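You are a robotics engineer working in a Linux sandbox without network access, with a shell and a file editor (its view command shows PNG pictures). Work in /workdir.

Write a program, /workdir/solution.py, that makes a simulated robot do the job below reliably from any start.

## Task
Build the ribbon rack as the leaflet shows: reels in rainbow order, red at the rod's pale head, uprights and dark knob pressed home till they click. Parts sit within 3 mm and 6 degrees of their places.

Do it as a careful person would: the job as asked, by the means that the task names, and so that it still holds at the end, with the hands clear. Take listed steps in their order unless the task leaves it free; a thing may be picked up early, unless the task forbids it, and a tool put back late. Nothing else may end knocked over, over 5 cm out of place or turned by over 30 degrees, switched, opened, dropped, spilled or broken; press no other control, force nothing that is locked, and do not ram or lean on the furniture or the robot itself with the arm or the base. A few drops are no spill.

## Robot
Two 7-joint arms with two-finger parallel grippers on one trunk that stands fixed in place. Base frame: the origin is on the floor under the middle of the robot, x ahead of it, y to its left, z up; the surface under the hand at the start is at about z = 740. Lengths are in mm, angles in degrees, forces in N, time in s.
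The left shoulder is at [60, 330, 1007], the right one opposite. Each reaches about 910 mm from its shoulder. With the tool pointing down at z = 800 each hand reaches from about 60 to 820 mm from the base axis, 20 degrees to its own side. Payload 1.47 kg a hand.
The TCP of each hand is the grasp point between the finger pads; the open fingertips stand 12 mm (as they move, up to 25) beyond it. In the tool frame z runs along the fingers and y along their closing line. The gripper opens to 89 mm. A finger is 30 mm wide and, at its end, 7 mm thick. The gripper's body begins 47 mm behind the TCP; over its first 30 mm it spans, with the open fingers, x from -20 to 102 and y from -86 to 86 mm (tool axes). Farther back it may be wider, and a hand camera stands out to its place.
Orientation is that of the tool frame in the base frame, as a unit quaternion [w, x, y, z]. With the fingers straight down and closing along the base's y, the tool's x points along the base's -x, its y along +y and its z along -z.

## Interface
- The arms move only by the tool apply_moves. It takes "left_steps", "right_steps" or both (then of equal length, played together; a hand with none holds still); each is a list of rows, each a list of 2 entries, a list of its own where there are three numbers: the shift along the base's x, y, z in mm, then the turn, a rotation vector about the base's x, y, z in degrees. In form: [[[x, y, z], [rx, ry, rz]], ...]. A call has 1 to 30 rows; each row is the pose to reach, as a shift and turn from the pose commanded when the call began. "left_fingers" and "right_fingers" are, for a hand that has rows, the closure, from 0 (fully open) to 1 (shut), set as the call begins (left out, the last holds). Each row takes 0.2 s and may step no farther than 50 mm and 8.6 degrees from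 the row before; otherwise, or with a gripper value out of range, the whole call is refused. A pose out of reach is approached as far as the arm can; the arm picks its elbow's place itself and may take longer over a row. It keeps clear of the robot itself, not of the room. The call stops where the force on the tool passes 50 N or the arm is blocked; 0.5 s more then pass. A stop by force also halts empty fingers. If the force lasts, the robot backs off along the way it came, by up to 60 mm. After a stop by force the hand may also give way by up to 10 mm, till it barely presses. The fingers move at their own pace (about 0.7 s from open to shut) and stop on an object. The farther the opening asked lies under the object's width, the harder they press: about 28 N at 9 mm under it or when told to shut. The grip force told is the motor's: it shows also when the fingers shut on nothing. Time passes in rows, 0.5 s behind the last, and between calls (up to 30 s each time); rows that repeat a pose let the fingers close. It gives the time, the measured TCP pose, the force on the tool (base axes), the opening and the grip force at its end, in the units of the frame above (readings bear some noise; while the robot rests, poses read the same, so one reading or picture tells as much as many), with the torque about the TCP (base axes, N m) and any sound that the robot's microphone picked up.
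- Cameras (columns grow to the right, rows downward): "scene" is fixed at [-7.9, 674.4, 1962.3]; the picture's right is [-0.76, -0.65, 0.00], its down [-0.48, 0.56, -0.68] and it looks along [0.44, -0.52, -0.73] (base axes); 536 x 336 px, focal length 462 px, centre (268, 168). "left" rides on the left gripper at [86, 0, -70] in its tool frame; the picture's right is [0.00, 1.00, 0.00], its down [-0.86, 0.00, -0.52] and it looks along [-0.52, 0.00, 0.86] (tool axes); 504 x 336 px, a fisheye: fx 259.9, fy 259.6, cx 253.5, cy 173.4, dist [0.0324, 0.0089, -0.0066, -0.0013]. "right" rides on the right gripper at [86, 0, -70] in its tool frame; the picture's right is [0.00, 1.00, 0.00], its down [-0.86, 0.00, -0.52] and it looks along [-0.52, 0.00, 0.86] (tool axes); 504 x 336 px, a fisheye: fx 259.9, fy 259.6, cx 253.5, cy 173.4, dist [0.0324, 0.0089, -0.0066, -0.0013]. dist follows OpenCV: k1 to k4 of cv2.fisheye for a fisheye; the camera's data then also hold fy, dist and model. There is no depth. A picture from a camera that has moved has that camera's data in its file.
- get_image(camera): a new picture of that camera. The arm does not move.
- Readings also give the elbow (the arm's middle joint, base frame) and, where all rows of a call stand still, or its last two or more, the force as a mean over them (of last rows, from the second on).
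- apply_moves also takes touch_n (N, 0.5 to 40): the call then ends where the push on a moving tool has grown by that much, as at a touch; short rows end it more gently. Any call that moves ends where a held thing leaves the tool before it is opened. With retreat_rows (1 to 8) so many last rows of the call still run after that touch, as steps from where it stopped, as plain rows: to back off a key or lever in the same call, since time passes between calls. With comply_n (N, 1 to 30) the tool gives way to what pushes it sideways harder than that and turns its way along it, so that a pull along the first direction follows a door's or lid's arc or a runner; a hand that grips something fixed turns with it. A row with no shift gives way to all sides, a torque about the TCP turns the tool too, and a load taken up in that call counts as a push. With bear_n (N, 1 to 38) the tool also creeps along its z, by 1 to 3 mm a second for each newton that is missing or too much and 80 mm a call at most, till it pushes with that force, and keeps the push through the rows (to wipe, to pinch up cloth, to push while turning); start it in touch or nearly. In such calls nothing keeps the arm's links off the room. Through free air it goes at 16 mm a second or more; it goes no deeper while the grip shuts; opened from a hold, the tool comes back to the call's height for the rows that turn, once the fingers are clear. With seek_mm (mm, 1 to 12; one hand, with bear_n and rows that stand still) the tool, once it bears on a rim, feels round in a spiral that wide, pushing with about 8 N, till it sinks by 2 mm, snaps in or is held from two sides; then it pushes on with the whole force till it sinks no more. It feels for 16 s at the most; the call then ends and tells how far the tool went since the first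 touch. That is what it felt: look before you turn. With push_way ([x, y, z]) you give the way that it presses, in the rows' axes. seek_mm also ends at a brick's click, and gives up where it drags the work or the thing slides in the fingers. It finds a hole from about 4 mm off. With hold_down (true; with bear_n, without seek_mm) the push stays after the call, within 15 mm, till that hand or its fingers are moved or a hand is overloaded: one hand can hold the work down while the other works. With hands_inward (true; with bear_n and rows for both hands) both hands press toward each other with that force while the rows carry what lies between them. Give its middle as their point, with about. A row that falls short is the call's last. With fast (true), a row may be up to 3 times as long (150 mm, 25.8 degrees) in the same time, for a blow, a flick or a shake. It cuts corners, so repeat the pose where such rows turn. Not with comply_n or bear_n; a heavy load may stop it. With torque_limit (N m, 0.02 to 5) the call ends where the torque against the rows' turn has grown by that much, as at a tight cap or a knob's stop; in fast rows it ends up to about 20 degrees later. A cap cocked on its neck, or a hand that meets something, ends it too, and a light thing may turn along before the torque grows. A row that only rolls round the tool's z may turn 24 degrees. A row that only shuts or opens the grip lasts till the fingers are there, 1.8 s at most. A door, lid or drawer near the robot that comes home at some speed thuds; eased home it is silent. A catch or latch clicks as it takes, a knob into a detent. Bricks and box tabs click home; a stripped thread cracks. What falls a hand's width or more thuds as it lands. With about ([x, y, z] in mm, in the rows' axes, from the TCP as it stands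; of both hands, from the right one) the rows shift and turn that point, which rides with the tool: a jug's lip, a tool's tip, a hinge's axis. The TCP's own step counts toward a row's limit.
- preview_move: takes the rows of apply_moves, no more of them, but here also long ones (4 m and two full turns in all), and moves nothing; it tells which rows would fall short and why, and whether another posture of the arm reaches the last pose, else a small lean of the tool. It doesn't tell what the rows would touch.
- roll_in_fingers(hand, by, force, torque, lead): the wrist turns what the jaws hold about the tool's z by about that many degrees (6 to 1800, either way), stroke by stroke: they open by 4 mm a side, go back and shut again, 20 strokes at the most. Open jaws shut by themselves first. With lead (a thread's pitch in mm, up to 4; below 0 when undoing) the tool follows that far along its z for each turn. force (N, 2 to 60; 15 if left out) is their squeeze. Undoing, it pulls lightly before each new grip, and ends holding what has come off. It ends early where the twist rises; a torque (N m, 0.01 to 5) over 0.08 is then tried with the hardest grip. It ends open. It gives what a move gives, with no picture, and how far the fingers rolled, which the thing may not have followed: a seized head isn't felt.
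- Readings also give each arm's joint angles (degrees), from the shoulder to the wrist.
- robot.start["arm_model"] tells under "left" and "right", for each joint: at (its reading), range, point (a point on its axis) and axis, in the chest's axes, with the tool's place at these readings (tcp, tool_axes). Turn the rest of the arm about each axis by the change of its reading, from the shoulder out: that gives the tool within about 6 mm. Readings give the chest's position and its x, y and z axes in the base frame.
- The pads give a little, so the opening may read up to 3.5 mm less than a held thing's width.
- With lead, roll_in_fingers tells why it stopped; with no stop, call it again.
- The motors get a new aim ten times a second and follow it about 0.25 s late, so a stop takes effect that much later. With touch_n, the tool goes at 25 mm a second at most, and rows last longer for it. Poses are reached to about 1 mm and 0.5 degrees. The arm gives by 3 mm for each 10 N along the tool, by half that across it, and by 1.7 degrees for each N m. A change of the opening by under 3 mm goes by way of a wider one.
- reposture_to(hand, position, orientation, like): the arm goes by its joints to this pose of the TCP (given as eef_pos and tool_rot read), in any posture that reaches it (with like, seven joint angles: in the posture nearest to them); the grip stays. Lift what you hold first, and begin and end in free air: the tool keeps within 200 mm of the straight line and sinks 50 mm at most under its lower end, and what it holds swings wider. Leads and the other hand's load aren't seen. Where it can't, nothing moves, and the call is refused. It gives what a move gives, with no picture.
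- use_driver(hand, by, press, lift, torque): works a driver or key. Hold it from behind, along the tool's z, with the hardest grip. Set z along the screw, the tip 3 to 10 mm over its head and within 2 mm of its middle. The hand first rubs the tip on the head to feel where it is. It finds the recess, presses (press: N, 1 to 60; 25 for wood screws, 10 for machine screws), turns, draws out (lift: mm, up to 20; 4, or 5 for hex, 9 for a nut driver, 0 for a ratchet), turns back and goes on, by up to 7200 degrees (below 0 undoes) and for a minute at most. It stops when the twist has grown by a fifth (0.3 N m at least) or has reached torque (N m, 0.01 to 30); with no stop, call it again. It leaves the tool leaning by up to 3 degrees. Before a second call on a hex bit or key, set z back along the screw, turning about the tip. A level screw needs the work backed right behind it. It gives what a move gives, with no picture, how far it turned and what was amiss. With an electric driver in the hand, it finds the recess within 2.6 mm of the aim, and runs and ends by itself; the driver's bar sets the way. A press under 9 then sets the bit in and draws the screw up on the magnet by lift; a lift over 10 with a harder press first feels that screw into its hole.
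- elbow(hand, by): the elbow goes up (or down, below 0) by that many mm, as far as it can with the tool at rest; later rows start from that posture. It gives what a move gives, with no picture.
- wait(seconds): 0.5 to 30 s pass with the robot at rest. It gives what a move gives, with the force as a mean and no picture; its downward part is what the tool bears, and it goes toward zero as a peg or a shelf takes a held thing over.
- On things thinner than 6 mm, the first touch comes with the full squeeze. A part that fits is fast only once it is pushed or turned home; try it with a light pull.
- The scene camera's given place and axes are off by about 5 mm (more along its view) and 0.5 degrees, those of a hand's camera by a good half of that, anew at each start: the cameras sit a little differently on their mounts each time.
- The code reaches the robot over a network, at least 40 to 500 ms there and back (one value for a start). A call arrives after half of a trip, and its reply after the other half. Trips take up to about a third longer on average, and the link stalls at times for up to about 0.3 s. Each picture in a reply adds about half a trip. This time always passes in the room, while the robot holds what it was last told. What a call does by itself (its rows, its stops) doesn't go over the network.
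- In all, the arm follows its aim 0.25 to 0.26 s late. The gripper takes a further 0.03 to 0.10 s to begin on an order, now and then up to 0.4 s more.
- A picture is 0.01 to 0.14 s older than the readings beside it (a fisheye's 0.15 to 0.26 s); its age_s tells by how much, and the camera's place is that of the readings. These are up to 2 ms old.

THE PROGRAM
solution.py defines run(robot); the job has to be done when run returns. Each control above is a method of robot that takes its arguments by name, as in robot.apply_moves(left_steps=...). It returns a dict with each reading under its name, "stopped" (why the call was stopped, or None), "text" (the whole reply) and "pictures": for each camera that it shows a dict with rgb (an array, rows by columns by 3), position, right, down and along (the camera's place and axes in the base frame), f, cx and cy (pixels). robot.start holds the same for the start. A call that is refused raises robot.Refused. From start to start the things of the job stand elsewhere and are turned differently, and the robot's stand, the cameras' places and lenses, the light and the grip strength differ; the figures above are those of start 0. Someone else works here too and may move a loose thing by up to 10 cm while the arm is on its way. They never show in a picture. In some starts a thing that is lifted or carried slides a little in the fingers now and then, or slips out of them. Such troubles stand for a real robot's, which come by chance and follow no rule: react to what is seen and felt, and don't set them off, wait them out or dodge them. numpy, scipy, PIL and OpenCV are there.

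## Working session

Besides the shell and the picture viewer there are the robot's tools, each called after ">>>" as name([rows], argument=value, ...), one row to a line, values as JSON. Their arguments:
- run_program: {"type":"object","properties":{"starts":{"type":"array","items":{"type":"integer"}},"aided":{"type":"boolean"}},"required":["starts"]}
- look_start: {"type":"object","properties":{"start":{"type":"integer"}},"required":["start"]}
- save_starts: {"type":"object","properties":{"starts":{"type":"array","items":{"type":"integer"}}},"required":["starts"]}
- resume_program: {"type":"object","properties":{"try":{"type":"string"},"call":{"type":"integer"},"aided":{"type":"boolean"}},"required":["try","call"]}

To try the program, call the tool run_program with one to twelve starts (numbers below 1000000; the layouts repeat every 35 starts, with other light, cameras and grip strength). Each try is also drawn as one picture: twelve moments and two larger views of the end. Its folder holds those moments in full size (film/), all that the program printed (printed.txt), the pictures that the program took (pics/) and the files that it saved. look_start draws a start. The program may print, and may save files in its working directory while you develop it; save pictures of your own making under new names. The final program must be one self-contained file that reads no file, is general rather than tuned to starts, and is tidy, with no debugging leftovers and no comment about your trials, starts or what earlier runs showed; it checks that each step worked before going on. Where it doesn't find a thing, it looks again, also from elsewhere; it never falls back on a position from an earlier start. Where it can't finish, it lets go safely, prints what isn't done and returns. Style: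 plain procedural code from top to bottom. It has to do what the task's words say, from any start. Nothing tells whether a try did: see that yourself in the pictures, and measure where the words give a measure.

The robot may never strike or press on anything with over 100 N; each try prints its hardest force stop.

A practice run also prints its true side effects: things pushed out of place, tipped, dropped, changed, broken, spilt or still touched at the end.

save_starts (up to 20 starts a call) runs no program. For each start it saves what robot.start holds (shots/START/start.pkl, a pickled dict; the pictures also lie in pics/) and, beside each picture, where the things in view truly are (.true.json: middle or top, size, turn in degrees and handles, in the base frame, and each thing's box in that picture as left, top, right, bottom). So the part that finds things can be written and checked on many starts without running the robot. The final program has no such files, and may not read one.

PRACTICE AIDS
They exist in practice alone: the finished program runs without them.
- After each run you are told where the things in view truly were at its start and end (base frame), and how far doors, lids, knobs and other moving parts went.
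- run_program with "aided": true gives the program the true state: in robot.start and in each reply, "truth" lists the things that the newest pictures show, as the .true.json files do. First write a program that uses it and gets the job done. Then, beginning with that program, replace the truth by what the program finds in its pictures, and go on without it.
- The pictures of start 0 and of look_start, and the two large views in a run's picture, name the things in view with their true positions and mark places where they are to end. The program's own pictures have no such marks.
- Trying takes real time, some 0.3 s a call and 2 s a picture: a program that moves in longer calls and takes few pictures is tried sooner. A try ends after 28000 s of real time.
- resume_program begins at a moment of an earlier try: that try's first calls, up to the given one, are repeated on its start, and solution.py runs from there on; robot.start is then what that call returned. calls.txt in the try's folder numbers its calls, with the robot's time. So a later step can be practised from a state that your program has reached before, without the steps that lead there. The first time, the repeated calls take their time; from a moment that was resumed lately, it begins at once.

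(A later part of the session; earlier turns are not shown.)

>>> run_program(starts=[195,196,198,199,200,201,202,203,204,205,206])

```text
start 195: the program ran to its end; ended at 536 s after 350 calls; force stops 0; side effects: none; picture: runs/051_start195/film.png
truly, at the start (base frame, mm): ribbon rack base middle [640.0, 95.0, 769.0], turned 91.0 degrees; ribbon rod middle [552.0, 261.0, 774.0], turned 0.0 degrees; red ribbon reel middle [637.0, -301.0, 761.0], turned 164.0 degrees; orange ribbon reel middle [524.0, 35.0, 761.0], turned 160.0 degrees; yellow ribbon reel middle [710.0, -124.0, 761.0], turned 102.0 degrees; green ribbon reel middle [509.0, -202.0, 761.0], turned 57.0 degrees; blue ribbon reel middle [771.0, -235.0, 761.0], turned -161.0 degrees; purple ribbon reel middle [632.0, -154.0, 761.0], turned -176.0 degrees; walnut upright middle [723.0, 328.0, 790.0], turned -90.0 degrees; walnut upright middle [723.0, 272.0, 790.0], turned -90.0 degrees; walnut end knob middle [505.0, -53.0, 758.0], turned 135.0 degrees; rod cradle middle [553.0, 270.0, 762.0], turned -90.0 degrees; grey project board middle [623.0, 50.0, 744.0], turned -90.0 degrees; upright holder middle [723.0, 300.0, 758.0], turned -90.0 degrees
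truly, at the end (base frame, mm): ribbon rack base middle [642.0, 100.0, 769.0], turned 91.0 degrees; ribbon rod middle [642.0, 103.0, 808.0], turned 1.0 degrees; red ribbon reel middle [641.0, 164.0, 808.0], turned -179.0 degrees; orange ribbon reel middle [642.0, 139.0, 808.0], turned -179.0 degrees; yellow ribbon reel middle [642.0, 112.0, 808.0], turned 1.0 degrees; green ribbon reel middle [643.0, 87.0, 808.0], turned 1.0 degrees; blue ribbon reel middle [643.0, 60.0, 808.0], turned -179.0 degrees; purple ribbon reel middle [643.0, 35.0, 808.0], turned -179.0 degrees; walnut upright middle [641.0, 185.0, 792.0], turned -89.0 degrees; walnut upright middle [644.0, 15.0, 792.0], turned -89.0 degrees; walnut end knob middle [644.0, -1.0, 808.0], turned -179.0 degrees; rod cradle middle [553.0, 270.0, 762.0], turned -90.0 degrees; pink baby t-shirt middle [677.0, -446.0, 773.0]
The ribbon rack is built.

start 196: the program ran to its end; ended at 623 s after 387 calls; force stops 0; side effects: none; picture: runs/051_start196/film.png
truly, at the start (base frame, mm): ribbon rack base middle [663.0, 50.0, 769.0], turned -90.0 degrees; ribbon rod middle [552.0, 261.0, 774.0], turned 0.0 degrees; red ribbon reel middle [608.0, -287.0, 761.0], turned 136.0 degrees; orange ribbon reel middle [447.0, -24.0, 758.0], turned 178.0 degrees; yellow ribbon reel middle [682.0, -150.0, 761.0], turned 137.0 degrees; green ribbon reel middle [444.0, -203.0, 758.0], turned -172.0 degrees; blue ribbon reel middle [806.0, -350.0, 752.0], turned 71.0 degrees; purple ribbon reel middle [583.0, -173.0, 761.0], turned 25.0 degrees; walnut upright middle [723.0, 328.0, 790.0], turned -90.0 degrees; walnut upright middle [723.0, 272.0, 790.0], turned -90.0 degrees; walnut end knob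 middle [556.0, -51.0, 758.0], turned -65.0 degrees; pink baby t-shirt middle [677.0, -446.0, 773.0]; rod cradle middle [553.0, 270.0, 762.0], turned -90.0 degrees; grey project board middle [623.0, 50.0, 744.0], turned -90.0 degrees; upright holder middle [723.0, 300.0, 758.0], turned -90.0 degrees
truly, at the end (base frame, mm): ribbon rack base middle [665.0, 54.0, 769.0], turned -90.0 degrees; ribbon rod middle [665.0, 58.0, 808.0], turned 0.0 degrees; red ribbon reel middle [665.0, 118.0, 808.0], turned 0.0 degrees; orange ribbon reel middle [665.0, 93.0, 808.0], turned 180.0 degrees; yellow ribbon reel middle [665.0, 68.0, 808.0], turned 0.0 degrees; green ribbon reel middle [665.0, 41.0, 808.0], turned 180.0 degrees; blue ribbon reel middle [665.0, 16.0, 808.0], turned 0.0 degrees; purple ribbon reel middle [665.0, -11.0, 808.0], turned 0.0 degrees; walnut upright middle [665.0, 139.0, 792.0], turned -90.0 degrees; walnut upright middle [665.0, -31.0, 792.0], turned -90.0 degrees; walnut end knob middle [665.0, -47.0, 808.0], turned 0.0 degrees; rod cradle middle [553.0, 270.0, 762.0], turned -90.0 degrees; pink baby t-shirt middle [677.0, -446.0, 773.0]
Trouble with the green: the green is not where it was
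The ribbon rack is built.

start 198: the program ran to its end; ended at 730 s after 392 calls; force stops 0; side effects: none; picture: runs/051_start198/film.png
truly, at the start (base frame, mm): ribbon rack base middle [663.0, 50.0, 769.0], turned -90.0 degrees; ribbon rod middle [552.0, 261.0, 774.0], turned 0.0 degrees; red ribbon reel middle [626.0, -225.0, 761.0], turned -91.0 degrees; orange ribbon reel middle [538.0, 10.0, 761.0], turned -90.0 degrees; yellow ribbon reel middle [723.0, -150.0, 761.0], turned -90.0 degrees; green ribbon reel middle [501.0, -159.0, 761.0], turned 179.0 degrees; blue ribbon reel middle [772.0, -228.0, 761.0], turned -97.0 degrees; purple ribbon reel middle [625.0, -120.0, 761.0], turned 52.0 degrees; walnut upright middle [723.0, 328.0, 790.0], turned -90.0 degrees; walnut upright middle [723.0, 272.0, 790.0], turned -90.0 degrees; walnut end knob middle [432.0, 76.0, 749.0], turned 72.0 degrees; rod cradle middle [553.0, 270.0, 762.0], turned -90.0 degrees; grey project board middle [623.0, 50.0, 744.0], turned -90.0 degrees; upright holder middle [723.0, 300.0, 758.0], turned -90.0 degrees
truly, at the end (base frame, mm): ribbon rack base middle [667.0, 57.0, 769.0], turned -90.0 degrees; ribbon rod middle [667.0, 61.0, 808.0], turned 0.0 degrees; red ribbon reel middle [667.0, 122.0, 808.0], turned -180.0 degrees; orange ribbon reel middle [667.0, 97.0, 808.0], turned -180.0 degrees; yellow ribbon reel middle [667.0, 71.0, 808.0], turned -180.0 degrees; green ribbon reel middle [667.0, 46.0, 808.0], turned -180.0 degrees; blue ribbon reel middle [668.0, 18.0, 808.0], turned -180.0 degrees; purple ribbon reel middle [668.0, -7.0, 808.0], turned 0.0 degrees; walnut upright middle [666.0, 142.0, 792.0], turned -89.0 degrees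; walnut upright middle [668.0, -28.0, 792.0], turned -90.0 degrees; walnut end knob middle [668.0, -44.0, 808.0], turned 0.0 degrees; rod cradle middle [552.0, 270.0, 762.0], turned -90.0 degrees; pink baby t-shirt middle [677.0, -447.0, 773.0]
Trouble with the knob: no hand could take the knob where it lay
The ribbon rack is built.

start 199: the program ran to its end; ended at 566 s after 381 calls; force stops 0; side effects: none; picture: runs/051_start199/film.png
truly, at the start (base frame, mm): ribbon rack base middle [648.0, -2.0, 769.0], turned -99.0 degrees; ribbon rod middle [552.0, 211.0, 774.0], turned 0.0 degrees; red ribbon reel middle [669.0, -272.0, 761.0], turned -34.0 degrees; orange ribbon reel middle [457.0, -50.0, 760.0], turned -44.0 degrees; yellow ribbon reel middle [709.0, -173.0, 761.0], turned -157.0 degrees; green ribbon reel middle [514.0, -197.0, 761.0], turned -138.0 degrees; blue ribbon reel middle [767.0, -299.0, 761.0], turned -159.0 degrees; purple ribbon reel middle [628.0, -190.0, 761.0], turned -90.0 degrees; walnut upright middle [723.0, 278.0, 790.0], turned -90.0 degrees; walnut upright middle [723.0, 222.0, 790.0], turned -90.0 degrees; walnut end knob middle [535.0, -105.0, 758.0], turned -120.0 degrees; rod cradle middle [553.0, 220.0, 762.0], turned -90.0 degrees; grey project board middle [623.0, 0.0, 744.0], turned -90.0 degrees
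truly, at the end (base frame, mm): ribbon rack base middle [651.0, 2.0, 769.0], turned -98.0 degrees; ribbon rod middle [651.0, 5.0, 808.0], turned -8.0 degrees; red ribbon reel middle [660.0, 66.0, 808.0], turned 172.0 degrees; orange ribbon reel middle [656.0, 40.0, 808.0], turned -8.0 degrees; yellow ribbon reel middle [653.0, 15.0, 808.0], turned -8.0 degrees; green ribbon reel middle [649.0, -10.0, 808.0], turned 172.0 degrees; blue ribbon reel middle [645.0, -37.0, 808.0], turned 172.0 degrees; purple ribbon reel middle [641.0, -61.0, 808.0], turned 172.0 degrees; walnut upright middle [663.0, 86.0, 792.0], turned -98.0 degrees; walnut upright middle [638.0, -82.0, 792.0], turned -99.0 degrees; walnut end knob middle [636.0, -98.0, 808.0], turned 172.0 degrees; rod cradle middle [552.0, 220.0, 762.0], turned -90.0 degrees; pink baby t-shirt middle [677.0, -496.0, 773.0]; yellow baby t-shirt middle [676.0, 505.0, 772.0]
The ribbon rack is built.

start 200: the program ran to its end; ended at 520 s after 347 calls; force stops 0; side effects: none; picture: runs/051_start200/film.png
truly, at the start (base frame, mm): ribbon rack base middle [685.0, 108.0, 769.0], turned 80.0 degrees; ribbon rod middle [552.0, 261.0, 774.0], turned 0.0 degrees; red ribbon reel middle [578.0, -240.0, 761.0], turned 75.0 degrees; orange ribbon reel middle [456.0, -12.0, 760.0], turned 72.0 degrees; yellow ribbon reel middle [747.0, -154.0, 761.0], turned 74.0 degrees; green ribbon reel middle [485.0, -189.0, 761.0], turned 146.0 degrees; blue ribbon reel middle [733.0, -315.0, 761.0], turned -14.0 degrees; purple ribbon reel middle [599.0, -150.0, 761.0], turned 168.0 degrees; walnut upright middle [723.0, 328.0, 790.0], turned -90.0 degrees; walnut upright middle [723.0, 272.0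, 790.0], turned -90.0 degrees; walnut end knob middle [452.0, -107.0, 754.0], turned 68.0 degrees; pink baby t-shirt middle [677.0, -446.0, 773.0]; rod cradle middle [553.0, 270.0, 762.0], turned -90.0 degrees; grey project board middle [623.0, 50.0, 744.0], turned -90.0 degrees
truly, at the end (base frame, mm): ribbon rack base middle [688.0, 112.0, 769.0], turned 81.0 degrees; ribbon rod middle [688.0, 116.0, 808.0], turned -9.0 degrees; red ribbon reel middle [698.0, 176.0, 808.0], turned -9.0 degrees; orange ribbon reel middle [694.0, 151.0, 808.0], turned -9.0 degrees; yellow ribbon reel middle [690.0, 126.0, 808.0], turned -9.0 degrees; green ribbon reel middle [686.0, 99.0, 808.0], turned 171.0 degrees; blue ribbon reel middle [682.0, 74.0, 808.0], turned -9.0 degrees; purple ribbon reel middle [678.0, 49.0, 808.0], turned 171.0 degrees; walnut upright middle [701.0, 196.0, 792.0], turned -99.0 degrees; walnut upright middle [674.0, 28.0, 792.0], turned -99.0 degrees; walnut end knob middle [672.0, 13.0, 808.0], turned 171.0 degrees; rod cradle middle [553.0, 270.0, 762.0], turned -90.0 degrees; pink baby t-shirt middle [677.0, -446.0, 773.0]
The ribbon rack is built.

start 201: the program ran to its end; ended at 618 s after 367 calls; force stops 0; side effects: none; picture: runs/051_start201/film.png
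truly, at the start (base frame, mm): ribbon rack base middle [663.0, 50.0, 769.0], turned -90.0 degrees; ribbon rod middle [552.0, 261.0, 774.0], turned 0.0 degrees; red ribbon reel middle [615.0, -240.0, 761.0], turned -67.0 degrees; orange ribbon reel middle [496.0, 14.0, 761.0], turned 169.0 degrees; yellow ribbon reel middle [738.0, -141.0, 761.0], turned -33.0 degrees; green ribbon reel middle [538.0, -170.0, 761.0], turned -90.0 degrees; blue ribbon reel middle [761.0, -263.0, 761.0], turned -122.0 degrees; purple ribbon reel middle [628.0, -140.0, 761.0], turned -90.0 degrees; walnut upright middle [723.0, 328.0, 790.0], turned -90.0 degrees; walnut upright middle [723.0, 272.0, 790.0], turned -90.0 degrees; walnut end knob middle [474.0, -111.0, 758.0], turned 48.0 degrees; pink baby t-shirt middle [677.0, -446.0, 773.0]; rod cradle middle [553.0, 270.0, 762.0], turned -90.0 degrees; grey project board middle [623.0, 50.0, 744.0], turned -90.0 degrees
truly, at the end (base frame, mm): ribbon rack base middle [666.0, 54.0, 769.0], turned -90.0 degrees; ribbon rod middle [666.0, 58.0, 808.0], turned 0.0 degrees; red ribbon reel middle [666.0, 120.0, 808.0], turned -180.0 degrees; orange ribbon reel middle [666.0, 93.0, 808.0], turned -180.0 degrees; yellow ribbon reel middle [666.0, 68.0, 808.0], turned -180.0 degrees; green ribbon reel middle [666.0, 43.0, 808.0], turned -180.0 degrees; blue ribbon reel middle [666.0, 15.0, 808.0], turned -180.0 degrees; purple ribbon reel middle [666.0, -10.0, 808.0], turned -180.0 degrees; walnut upright middle [666.0, 139.0, 792.0], turned -90.0 degrees; walnut upright middle [666.0, -31.0, 792.0], turned -90.0 degrees; walnut end knob middle [666.0, -46.0, 808.0], turned 0.0 degrees; rod cradle middle [553.0, 270.0, 762.0],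 turned -90.0 degrees; pink baby t-shirt middle [677.0, -446.0, 773.0]
The ribbon rack is built.

start 202: the program ran to its end; ended at 566 s after 370 calls; force stops 0; side effects: none; picture: runs/051_start202/film.png
truly, at the start (base frame, mm): ribbon rack base middle [663.0, 50.0, 769.0], turned -90.0 degrees; ribbon rod middle [552.0, 261.0, 774.0], turned 0.0 degrees; red ribbon reel middle [604.0, -296.0, 761.0], turned -119.0 degrees; orange ribbon reel middle [478.0, -25.0, 761.0], turned -88.0 degrees; yellow ribbon reel middle [723.0, -150.0, 761.0], turned -90.0 degrees; green ribbon reel middle [506.0, -151.0, 761.0], turned 13.0 degrees; blue ribbon reel middle [748.0, -329.0, 758.0], turned 104.0 degrees; purple ribbon reel middle [619.0, -145.0, 761.0], turned -47.0 degrees; walnut upright middle [723.0, 328.0, 790.0], turned -90.0 degrees; walnut upright middle [723.0, 272.0, 790.0], turned -90.0 degrees; walnut end knob middle [564.0, -65.0, 758.0], turned 178.0 degrees; yellow baby t-shirt middle [676.0, 555.0, 772.0]
truly, at the end (base frame, mm): ribbon rack base middle [665.0, 56.0, 769.0], turned -90.0 degrees; ribbon rod middle [665.0, 59.0, 808.0], turned 0.0 degrees; red ribbon reel middle [665.0, 120.0, 808.0], turned -180.0 degrees; orange ribbon reel middle [665.0, 95.0, 808.0], turned -180.0 degrees; yellow ribbon reel middle [665.0, 69.0, 808.0], turned -180.0 degrees; green ribbon reel middle [665.0, 44.0, 808.0], turned 0.0 degrees; blue ribbon reel middle [665.0, 16.0, 808.0], turned -180.0 degrees; purple ribbon reel middle [666.0, -9.0, 808.0], turned -180.0 degrees; walnut upright middle [665.0, 141.0, 792.0], turned -90.0 degrees; walnut upright middle [666.0, -29.0, 792.0], turned -90.0 degrees; walnut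 end knob middle [665.0, -45.0, 808.0], turned -180.0 degrees; rod cradle middle [551.0, 270.0, 762.0], turned -90.0 degrees; pink baby t-shirt middle [677.0, -446.0, 773.0]
The ribbon rack is built.

start 203: the program ran to its end; ended at 684 s after 367 calls; force stops 0; side effects: none; picture: runs/051_start203/film.png
truly, at the start (base frame, mm): ribbon rack base middle [669.0, 70.0, 769.0], turned -111.0 degrees; ribbon rod middle [552.0, 261.0, 774.0], turned 0.0 degrees; red ribbon reel middle [570.0, -308.0, 761.0], turned 108.0 degrees; orange ribbon reel middle [483.0, 6.0, 761.0], turned -163.0 degrees; yellow ribbon reel middle [706.0, -154.0, 761.0], turned 13.0 degrees; green ribbon reel middle [497.0, -175.0, 761.0], turned 52.0 degrees; blue ribbon reel middle [678.0, -318.0, 760.0], turned 164.0 degrees; purple ribbon reel middle [628.0, -140.0, 761.0], turned -90.0 degrees; walnut upright middle [723.0, 328.0, 790.0], turned -90.0 degrees; walnut upright middle [723.0, 272.0, 790.0], turned -90.0 degrees; walnut end knob middle [473.0, -72.0, 758.0], turned -79.0 degrees; pink baby t-shirt middle [677.0, -446.0, 773.0]; rod cradle middle [553.0, 270.0, 762.0], turned -90.0 degrees; grey project board middle [623.0, 50.0, 744.0], turned -90.0 degrees; upright holder middle [723.0, 300.0, 758.0], turned -90.0 degrees
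truly, at the end (base frame, mm): ribbon rack base middle [672.0, 74.0, 769.0], turned -110.0 degrees; ribbon rod middle [674.0, 78.0, 808.0], turned -20.0 degrees; red ribbon reel middle [694.0, 135.0, 808.0], turned -20.0 degrees; orange ribbon reel middle [686.0, 112.0, 808.0], turned 160.0 degrees; yellow ribbon reel middle [677.0, 87.0, 808.0], turned -20.0 degrees; green ribbon reel middle [668.0, 64.0, 808.0], turned -20.0 degrees; blue ribbon reel middle [659.0, 38.0, 808.0], turned 160.0 degrees; purple ribbon reel middle [650.0, 13.0, 808.0], turned 160.0 degrees; walnut upright middle [701.0, 154.0, 792.0], turned -110.0 degrees; walnut upright middle [643.0, -6.0, 792.0], turned -110.0 degrees; walnut end knob middle [638.0, -20.0, 808.0], turned 160.0 degrees; rod cradle middle [551.0, 270.0, 762.0], turned -90.0 degrees; pink baby t-shirt middle [677.0, -446.0, 773.0]
The ribbon rack is built.

start 204: the program ran to its end; ended at 610 s after 413 calls; force stops 0; side effects: none; picture: runs/051_start204/film.png
truly, at the start (base frame, mm): ribbon rack base middle [678.0, 194.0, 769.0], turned -112.0 degrees; ribbon rod middle [552.0, 361.0, 774.0], turned 0.0 degrees; red ribbon reel middle [558.0, -231.0, 758.0], turned -98.0 degrees; orange ribbon reel middle [538.0, 110.0, 761.0], turned -90.0 degrees; yellow ribbon reel middle [723.0, -50.0, 761.0], turned -90.0 degrees; green ribbon reel middle [516.0, -49.0, 761.0], turned -8.0 degrees; blue ribbon reel middle [697.0, -180.0, 761.0], turned 106.0 degrees; purple ribbon reel middle [601.0, -76.0, 761.0], turned -168.0 degrees; walnut upright middle [723.0, 428.0, 790.0], turned -90.0 degrees; walnut upright middle [723.0, 372.0, 790.0], turned -90.0 degrees; walnut end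 knob middle [475.0, 75.0, 758.0], turned 139.0 degrees; rod cradle middle [553.0, 370.0, 762.0], turned -90.0 degrees; grey project board middle [623.0, 150.0, 744.0], turned -90.0 degrees
truly, at the end (base frame, mm): ribbon rack base middle [680.0, 199.0, 769.0], turned -111.0 degrees; ribbon rod middle [682.0, 202.0, 808.0], turned -21.0 degrees; red ribbon reel middle [704.0, 259.0, 808.0], turned -21.0 degrees; orange ribbon reel middle [695.0, 235.0, 808.0], turned 159.0 degrees; yellow ribbon reel middle [686.0, 211.0, 808.0], turned 159.0 degrees; green ribbon reel middle [676.0, 187.0, 808.0], turned -21.0 degrees; blue ribbon reel middle [666.0, 162.0, 808.0], turned -21.0 degrees; purple ribbon reel middle [657.0, 139.0, 808.0], turned 159.0 degrees; walnut upright middle [712.0, 278.0, 792.0], turned -112.0 degrees; walnut upright middle [649.0, 120.0, 792.0], turned -111.0 degrees; walnut end knob middle [644.0, 105.0, 808.0], turned 159.0 degrees; rod cradle middle [553.0, 370.0, 762.0], turned -90.0 degrees; pink baby t-shirt middle [677.0, -347.0, 773.0]; grey project board middle [623.0, 150.0, 744.0], turned -90.0 degrees
The ribbon rack is built.

start 205: the program ran to its end; ended at 675 s after 405 calls; force stops 0; side effects: none; picture: runs/051_start205/film.png
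truly, at the start (base frame, mm): ribbon rack base middle [681.0, 23.0, 769.0], turned -103.0 degrees; ribbon rod middle [552.0, 261.0, 774.0], turned 0.0 degrees; red ribbon reel middle [576.0, -283.0, 761.0], turned -69.0 degrees; orange ribbon reel middle [525.0, 4.0, 761.0], turned 143.0 degrees; yellow ribbon reel middle [723.0, -150.0, 761.0], turned -90.0 degrees; green ribbon reel middle [478.0, -148.0, 761.0], turned 162.0 degrees; blue ribbon reel middle [701.0, -241.0, 761.0], turned 103.0 degrees; purple ribbon reel middle [597.0, -151.0, 761.0], turned -167.0 degrees; walnut upright middle [723.0, 328.0, 790.0], turned -90.0 degrees; walnut upright middle [723.0, 272.0, 790.0], turned -90.0 degrees; walnut end knob middle [455.0, 78.0, 755.0], turned -82.0 degrees; rod cradle middle [553.0, 270.0, 762.0], turned -90.0 degrees; grey project board middle [623.0, 50.0, 744.0], turned -90.0 degrees; pink baby t-shirt middle [677.0, -446.0, 773.0]; upright holder middle [723.0, 300.0, 758.0], turned -90.0 degrees
truly, at the end (base frame, mm): ribbon rack base middle [684.0, 28.0, 769.0], turned -103.0 degrees; ribbon rod middle [685.0, 32.0, 808.0], turned -13.0 degrees; red ribbon reel middle [699.0, 91.0, 808.0], turned 167.0 degrees; orange ribbon reel middle [693.0, 65.0, 808.0], turned 167.0 degrees; yellow ribbon reel middle [687.0, 40.0, 808.0], turned 167.0 degrees; green ribbon reel middle [681.0, 14.0, 808.0], turned 167.0 degrees; blue ribbon reel middle [675.0, -11.0, 808.0], turned -13.0 degrees; purple ribbon reel middle [670.0, -35.0, 808.0], turned 167.0 degrees; walnut upright middle [703.0, 111.0, 792.0], turned -103.0 degrees; walnut upright middle [665.0, -55.0, 792.0], turned -103.0 degrees; walnut end knob middle [662.0, -70.0, 808.0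], turned -13.0 degrees; rod cradle middle [553.0, 270.0, 762.0], turned -90.0 degrees; pink baby t-shirt middle [677.0, -446.0, 773.0]
Trouble with the knob: the knob is not where it was
The ribbon rack is built.

start 206: the program ran to its end; ended at 552 s after 372 calls; force stops 0; side effects: none; picture: runs/051_start206/film.png
truly, at the start (base frame, mm): ribbon rack base middle [717.0, 50.0, 769.0], turned 89.0 degrees; ribbon rod middle [552.0, 261.0, 774.0], turned 0.0 degrees; red ribbon reel middle [578.0, -257.0, 761.0], turned -74.0 degrees; orange ribbon reel middle [470.0, 26.0, 761.0], turned 12.0 degrees; yellow ribbon reel middle [748.0, -157.0, 761.0], turned -167.0 degrees; green ribbon reel middle [477.0, -203.0, 761.0], turned 158.0 degrees; blue ribbon reel middle [665.0, -308.0, 761.0], turned -77.0 degrees; purple ribbon reel middle [628.0, -140.0, 761.0], turned -90.0 degrees; walnut upright middle [723.0, 328.0, 790.0], turned -90.0 degrees; walnut upright middle [723.0, 272.0, 790.0], turned -90.0 degrees; walnut end knob middle [450.0, -87.0, 754.0], turned -119.0 degrees; rod cradle middle [553.0, 270.0, 762.0], turned -90.0 degrees; pink baby t-shirt middle [677.0, -446.0, 773.0]; grey project board middle [623.0, 50.0, 744.0], turned -90.0 degrees; upright holder middle [723.0, 300.0, 758.0], turned -90.0 degrees; ribbon rack leaflet middle [895.0, -46.0, 873.0], turned -90.0 degrees
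truly, at the end (base frame, mm): ribbon rack base middle [720.0, 56.0, 769.0], turned 89.0 degrees; ribbon rod middle [720.0, 60.0, 808.0], turned -1.0 degrees; red ribbon reel middle [721.0, 121.0, 808.0], turned 179.0 degrees; orange ribbon reel middle [721.0, 94.0, 808.0], turned -1.0 degrees; yellow ribbon reel middle [720.0, 69.0, 808.0], turned -1.0 degrees; green ribbon reel middle [720.0, 44.0, 808.0], turned 179.0 degrees; blue ribbon reel middle [719.0, 17.0, 808.0], turned -1.0 degrees; purple ribbon reel middle [718.0, -8.0, 808.0], turned 179.0 degrees; walnut upright middle [721.0, 141.0, 792.0], turned -91.0 degrees; walnut upright middle [718.0, -29.0, 792.0], turned -91.0 degrees; walnut end knob middle [718.0, -45.0, 808.0], turned -1.0 degrees; rod cradle middle [553.0, 270.0, 762.0], turned -90.0 degrees; pink baby t-shirt middle [677.0, -446.0, 773.0]
The ribbon rack is built.
```

```bash
cd /workdir && cmp solution.py runs/051_start206/solution.py && echo "same as last run"; grep -c 'open(\|pickle\|truth\|#dev' solution.py; cat runs/049_*/printed.txt runs/05[01]_*/printed.txt | sort | uniq -c
```

```text
same as last run
0
     35 The ribbon rack is built.
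      1 Trouble with the green: the green is not where it was
      2 Trouble with the knob: no hand could take the knob where it lay
      1 Trouble with the knob: the knob is not where it was
      1 Trouble with the orange: the orange is not where it was
      1 Trouble with the red: the red is not where it was
      1 Trouble with the red: the red left the fingers
```

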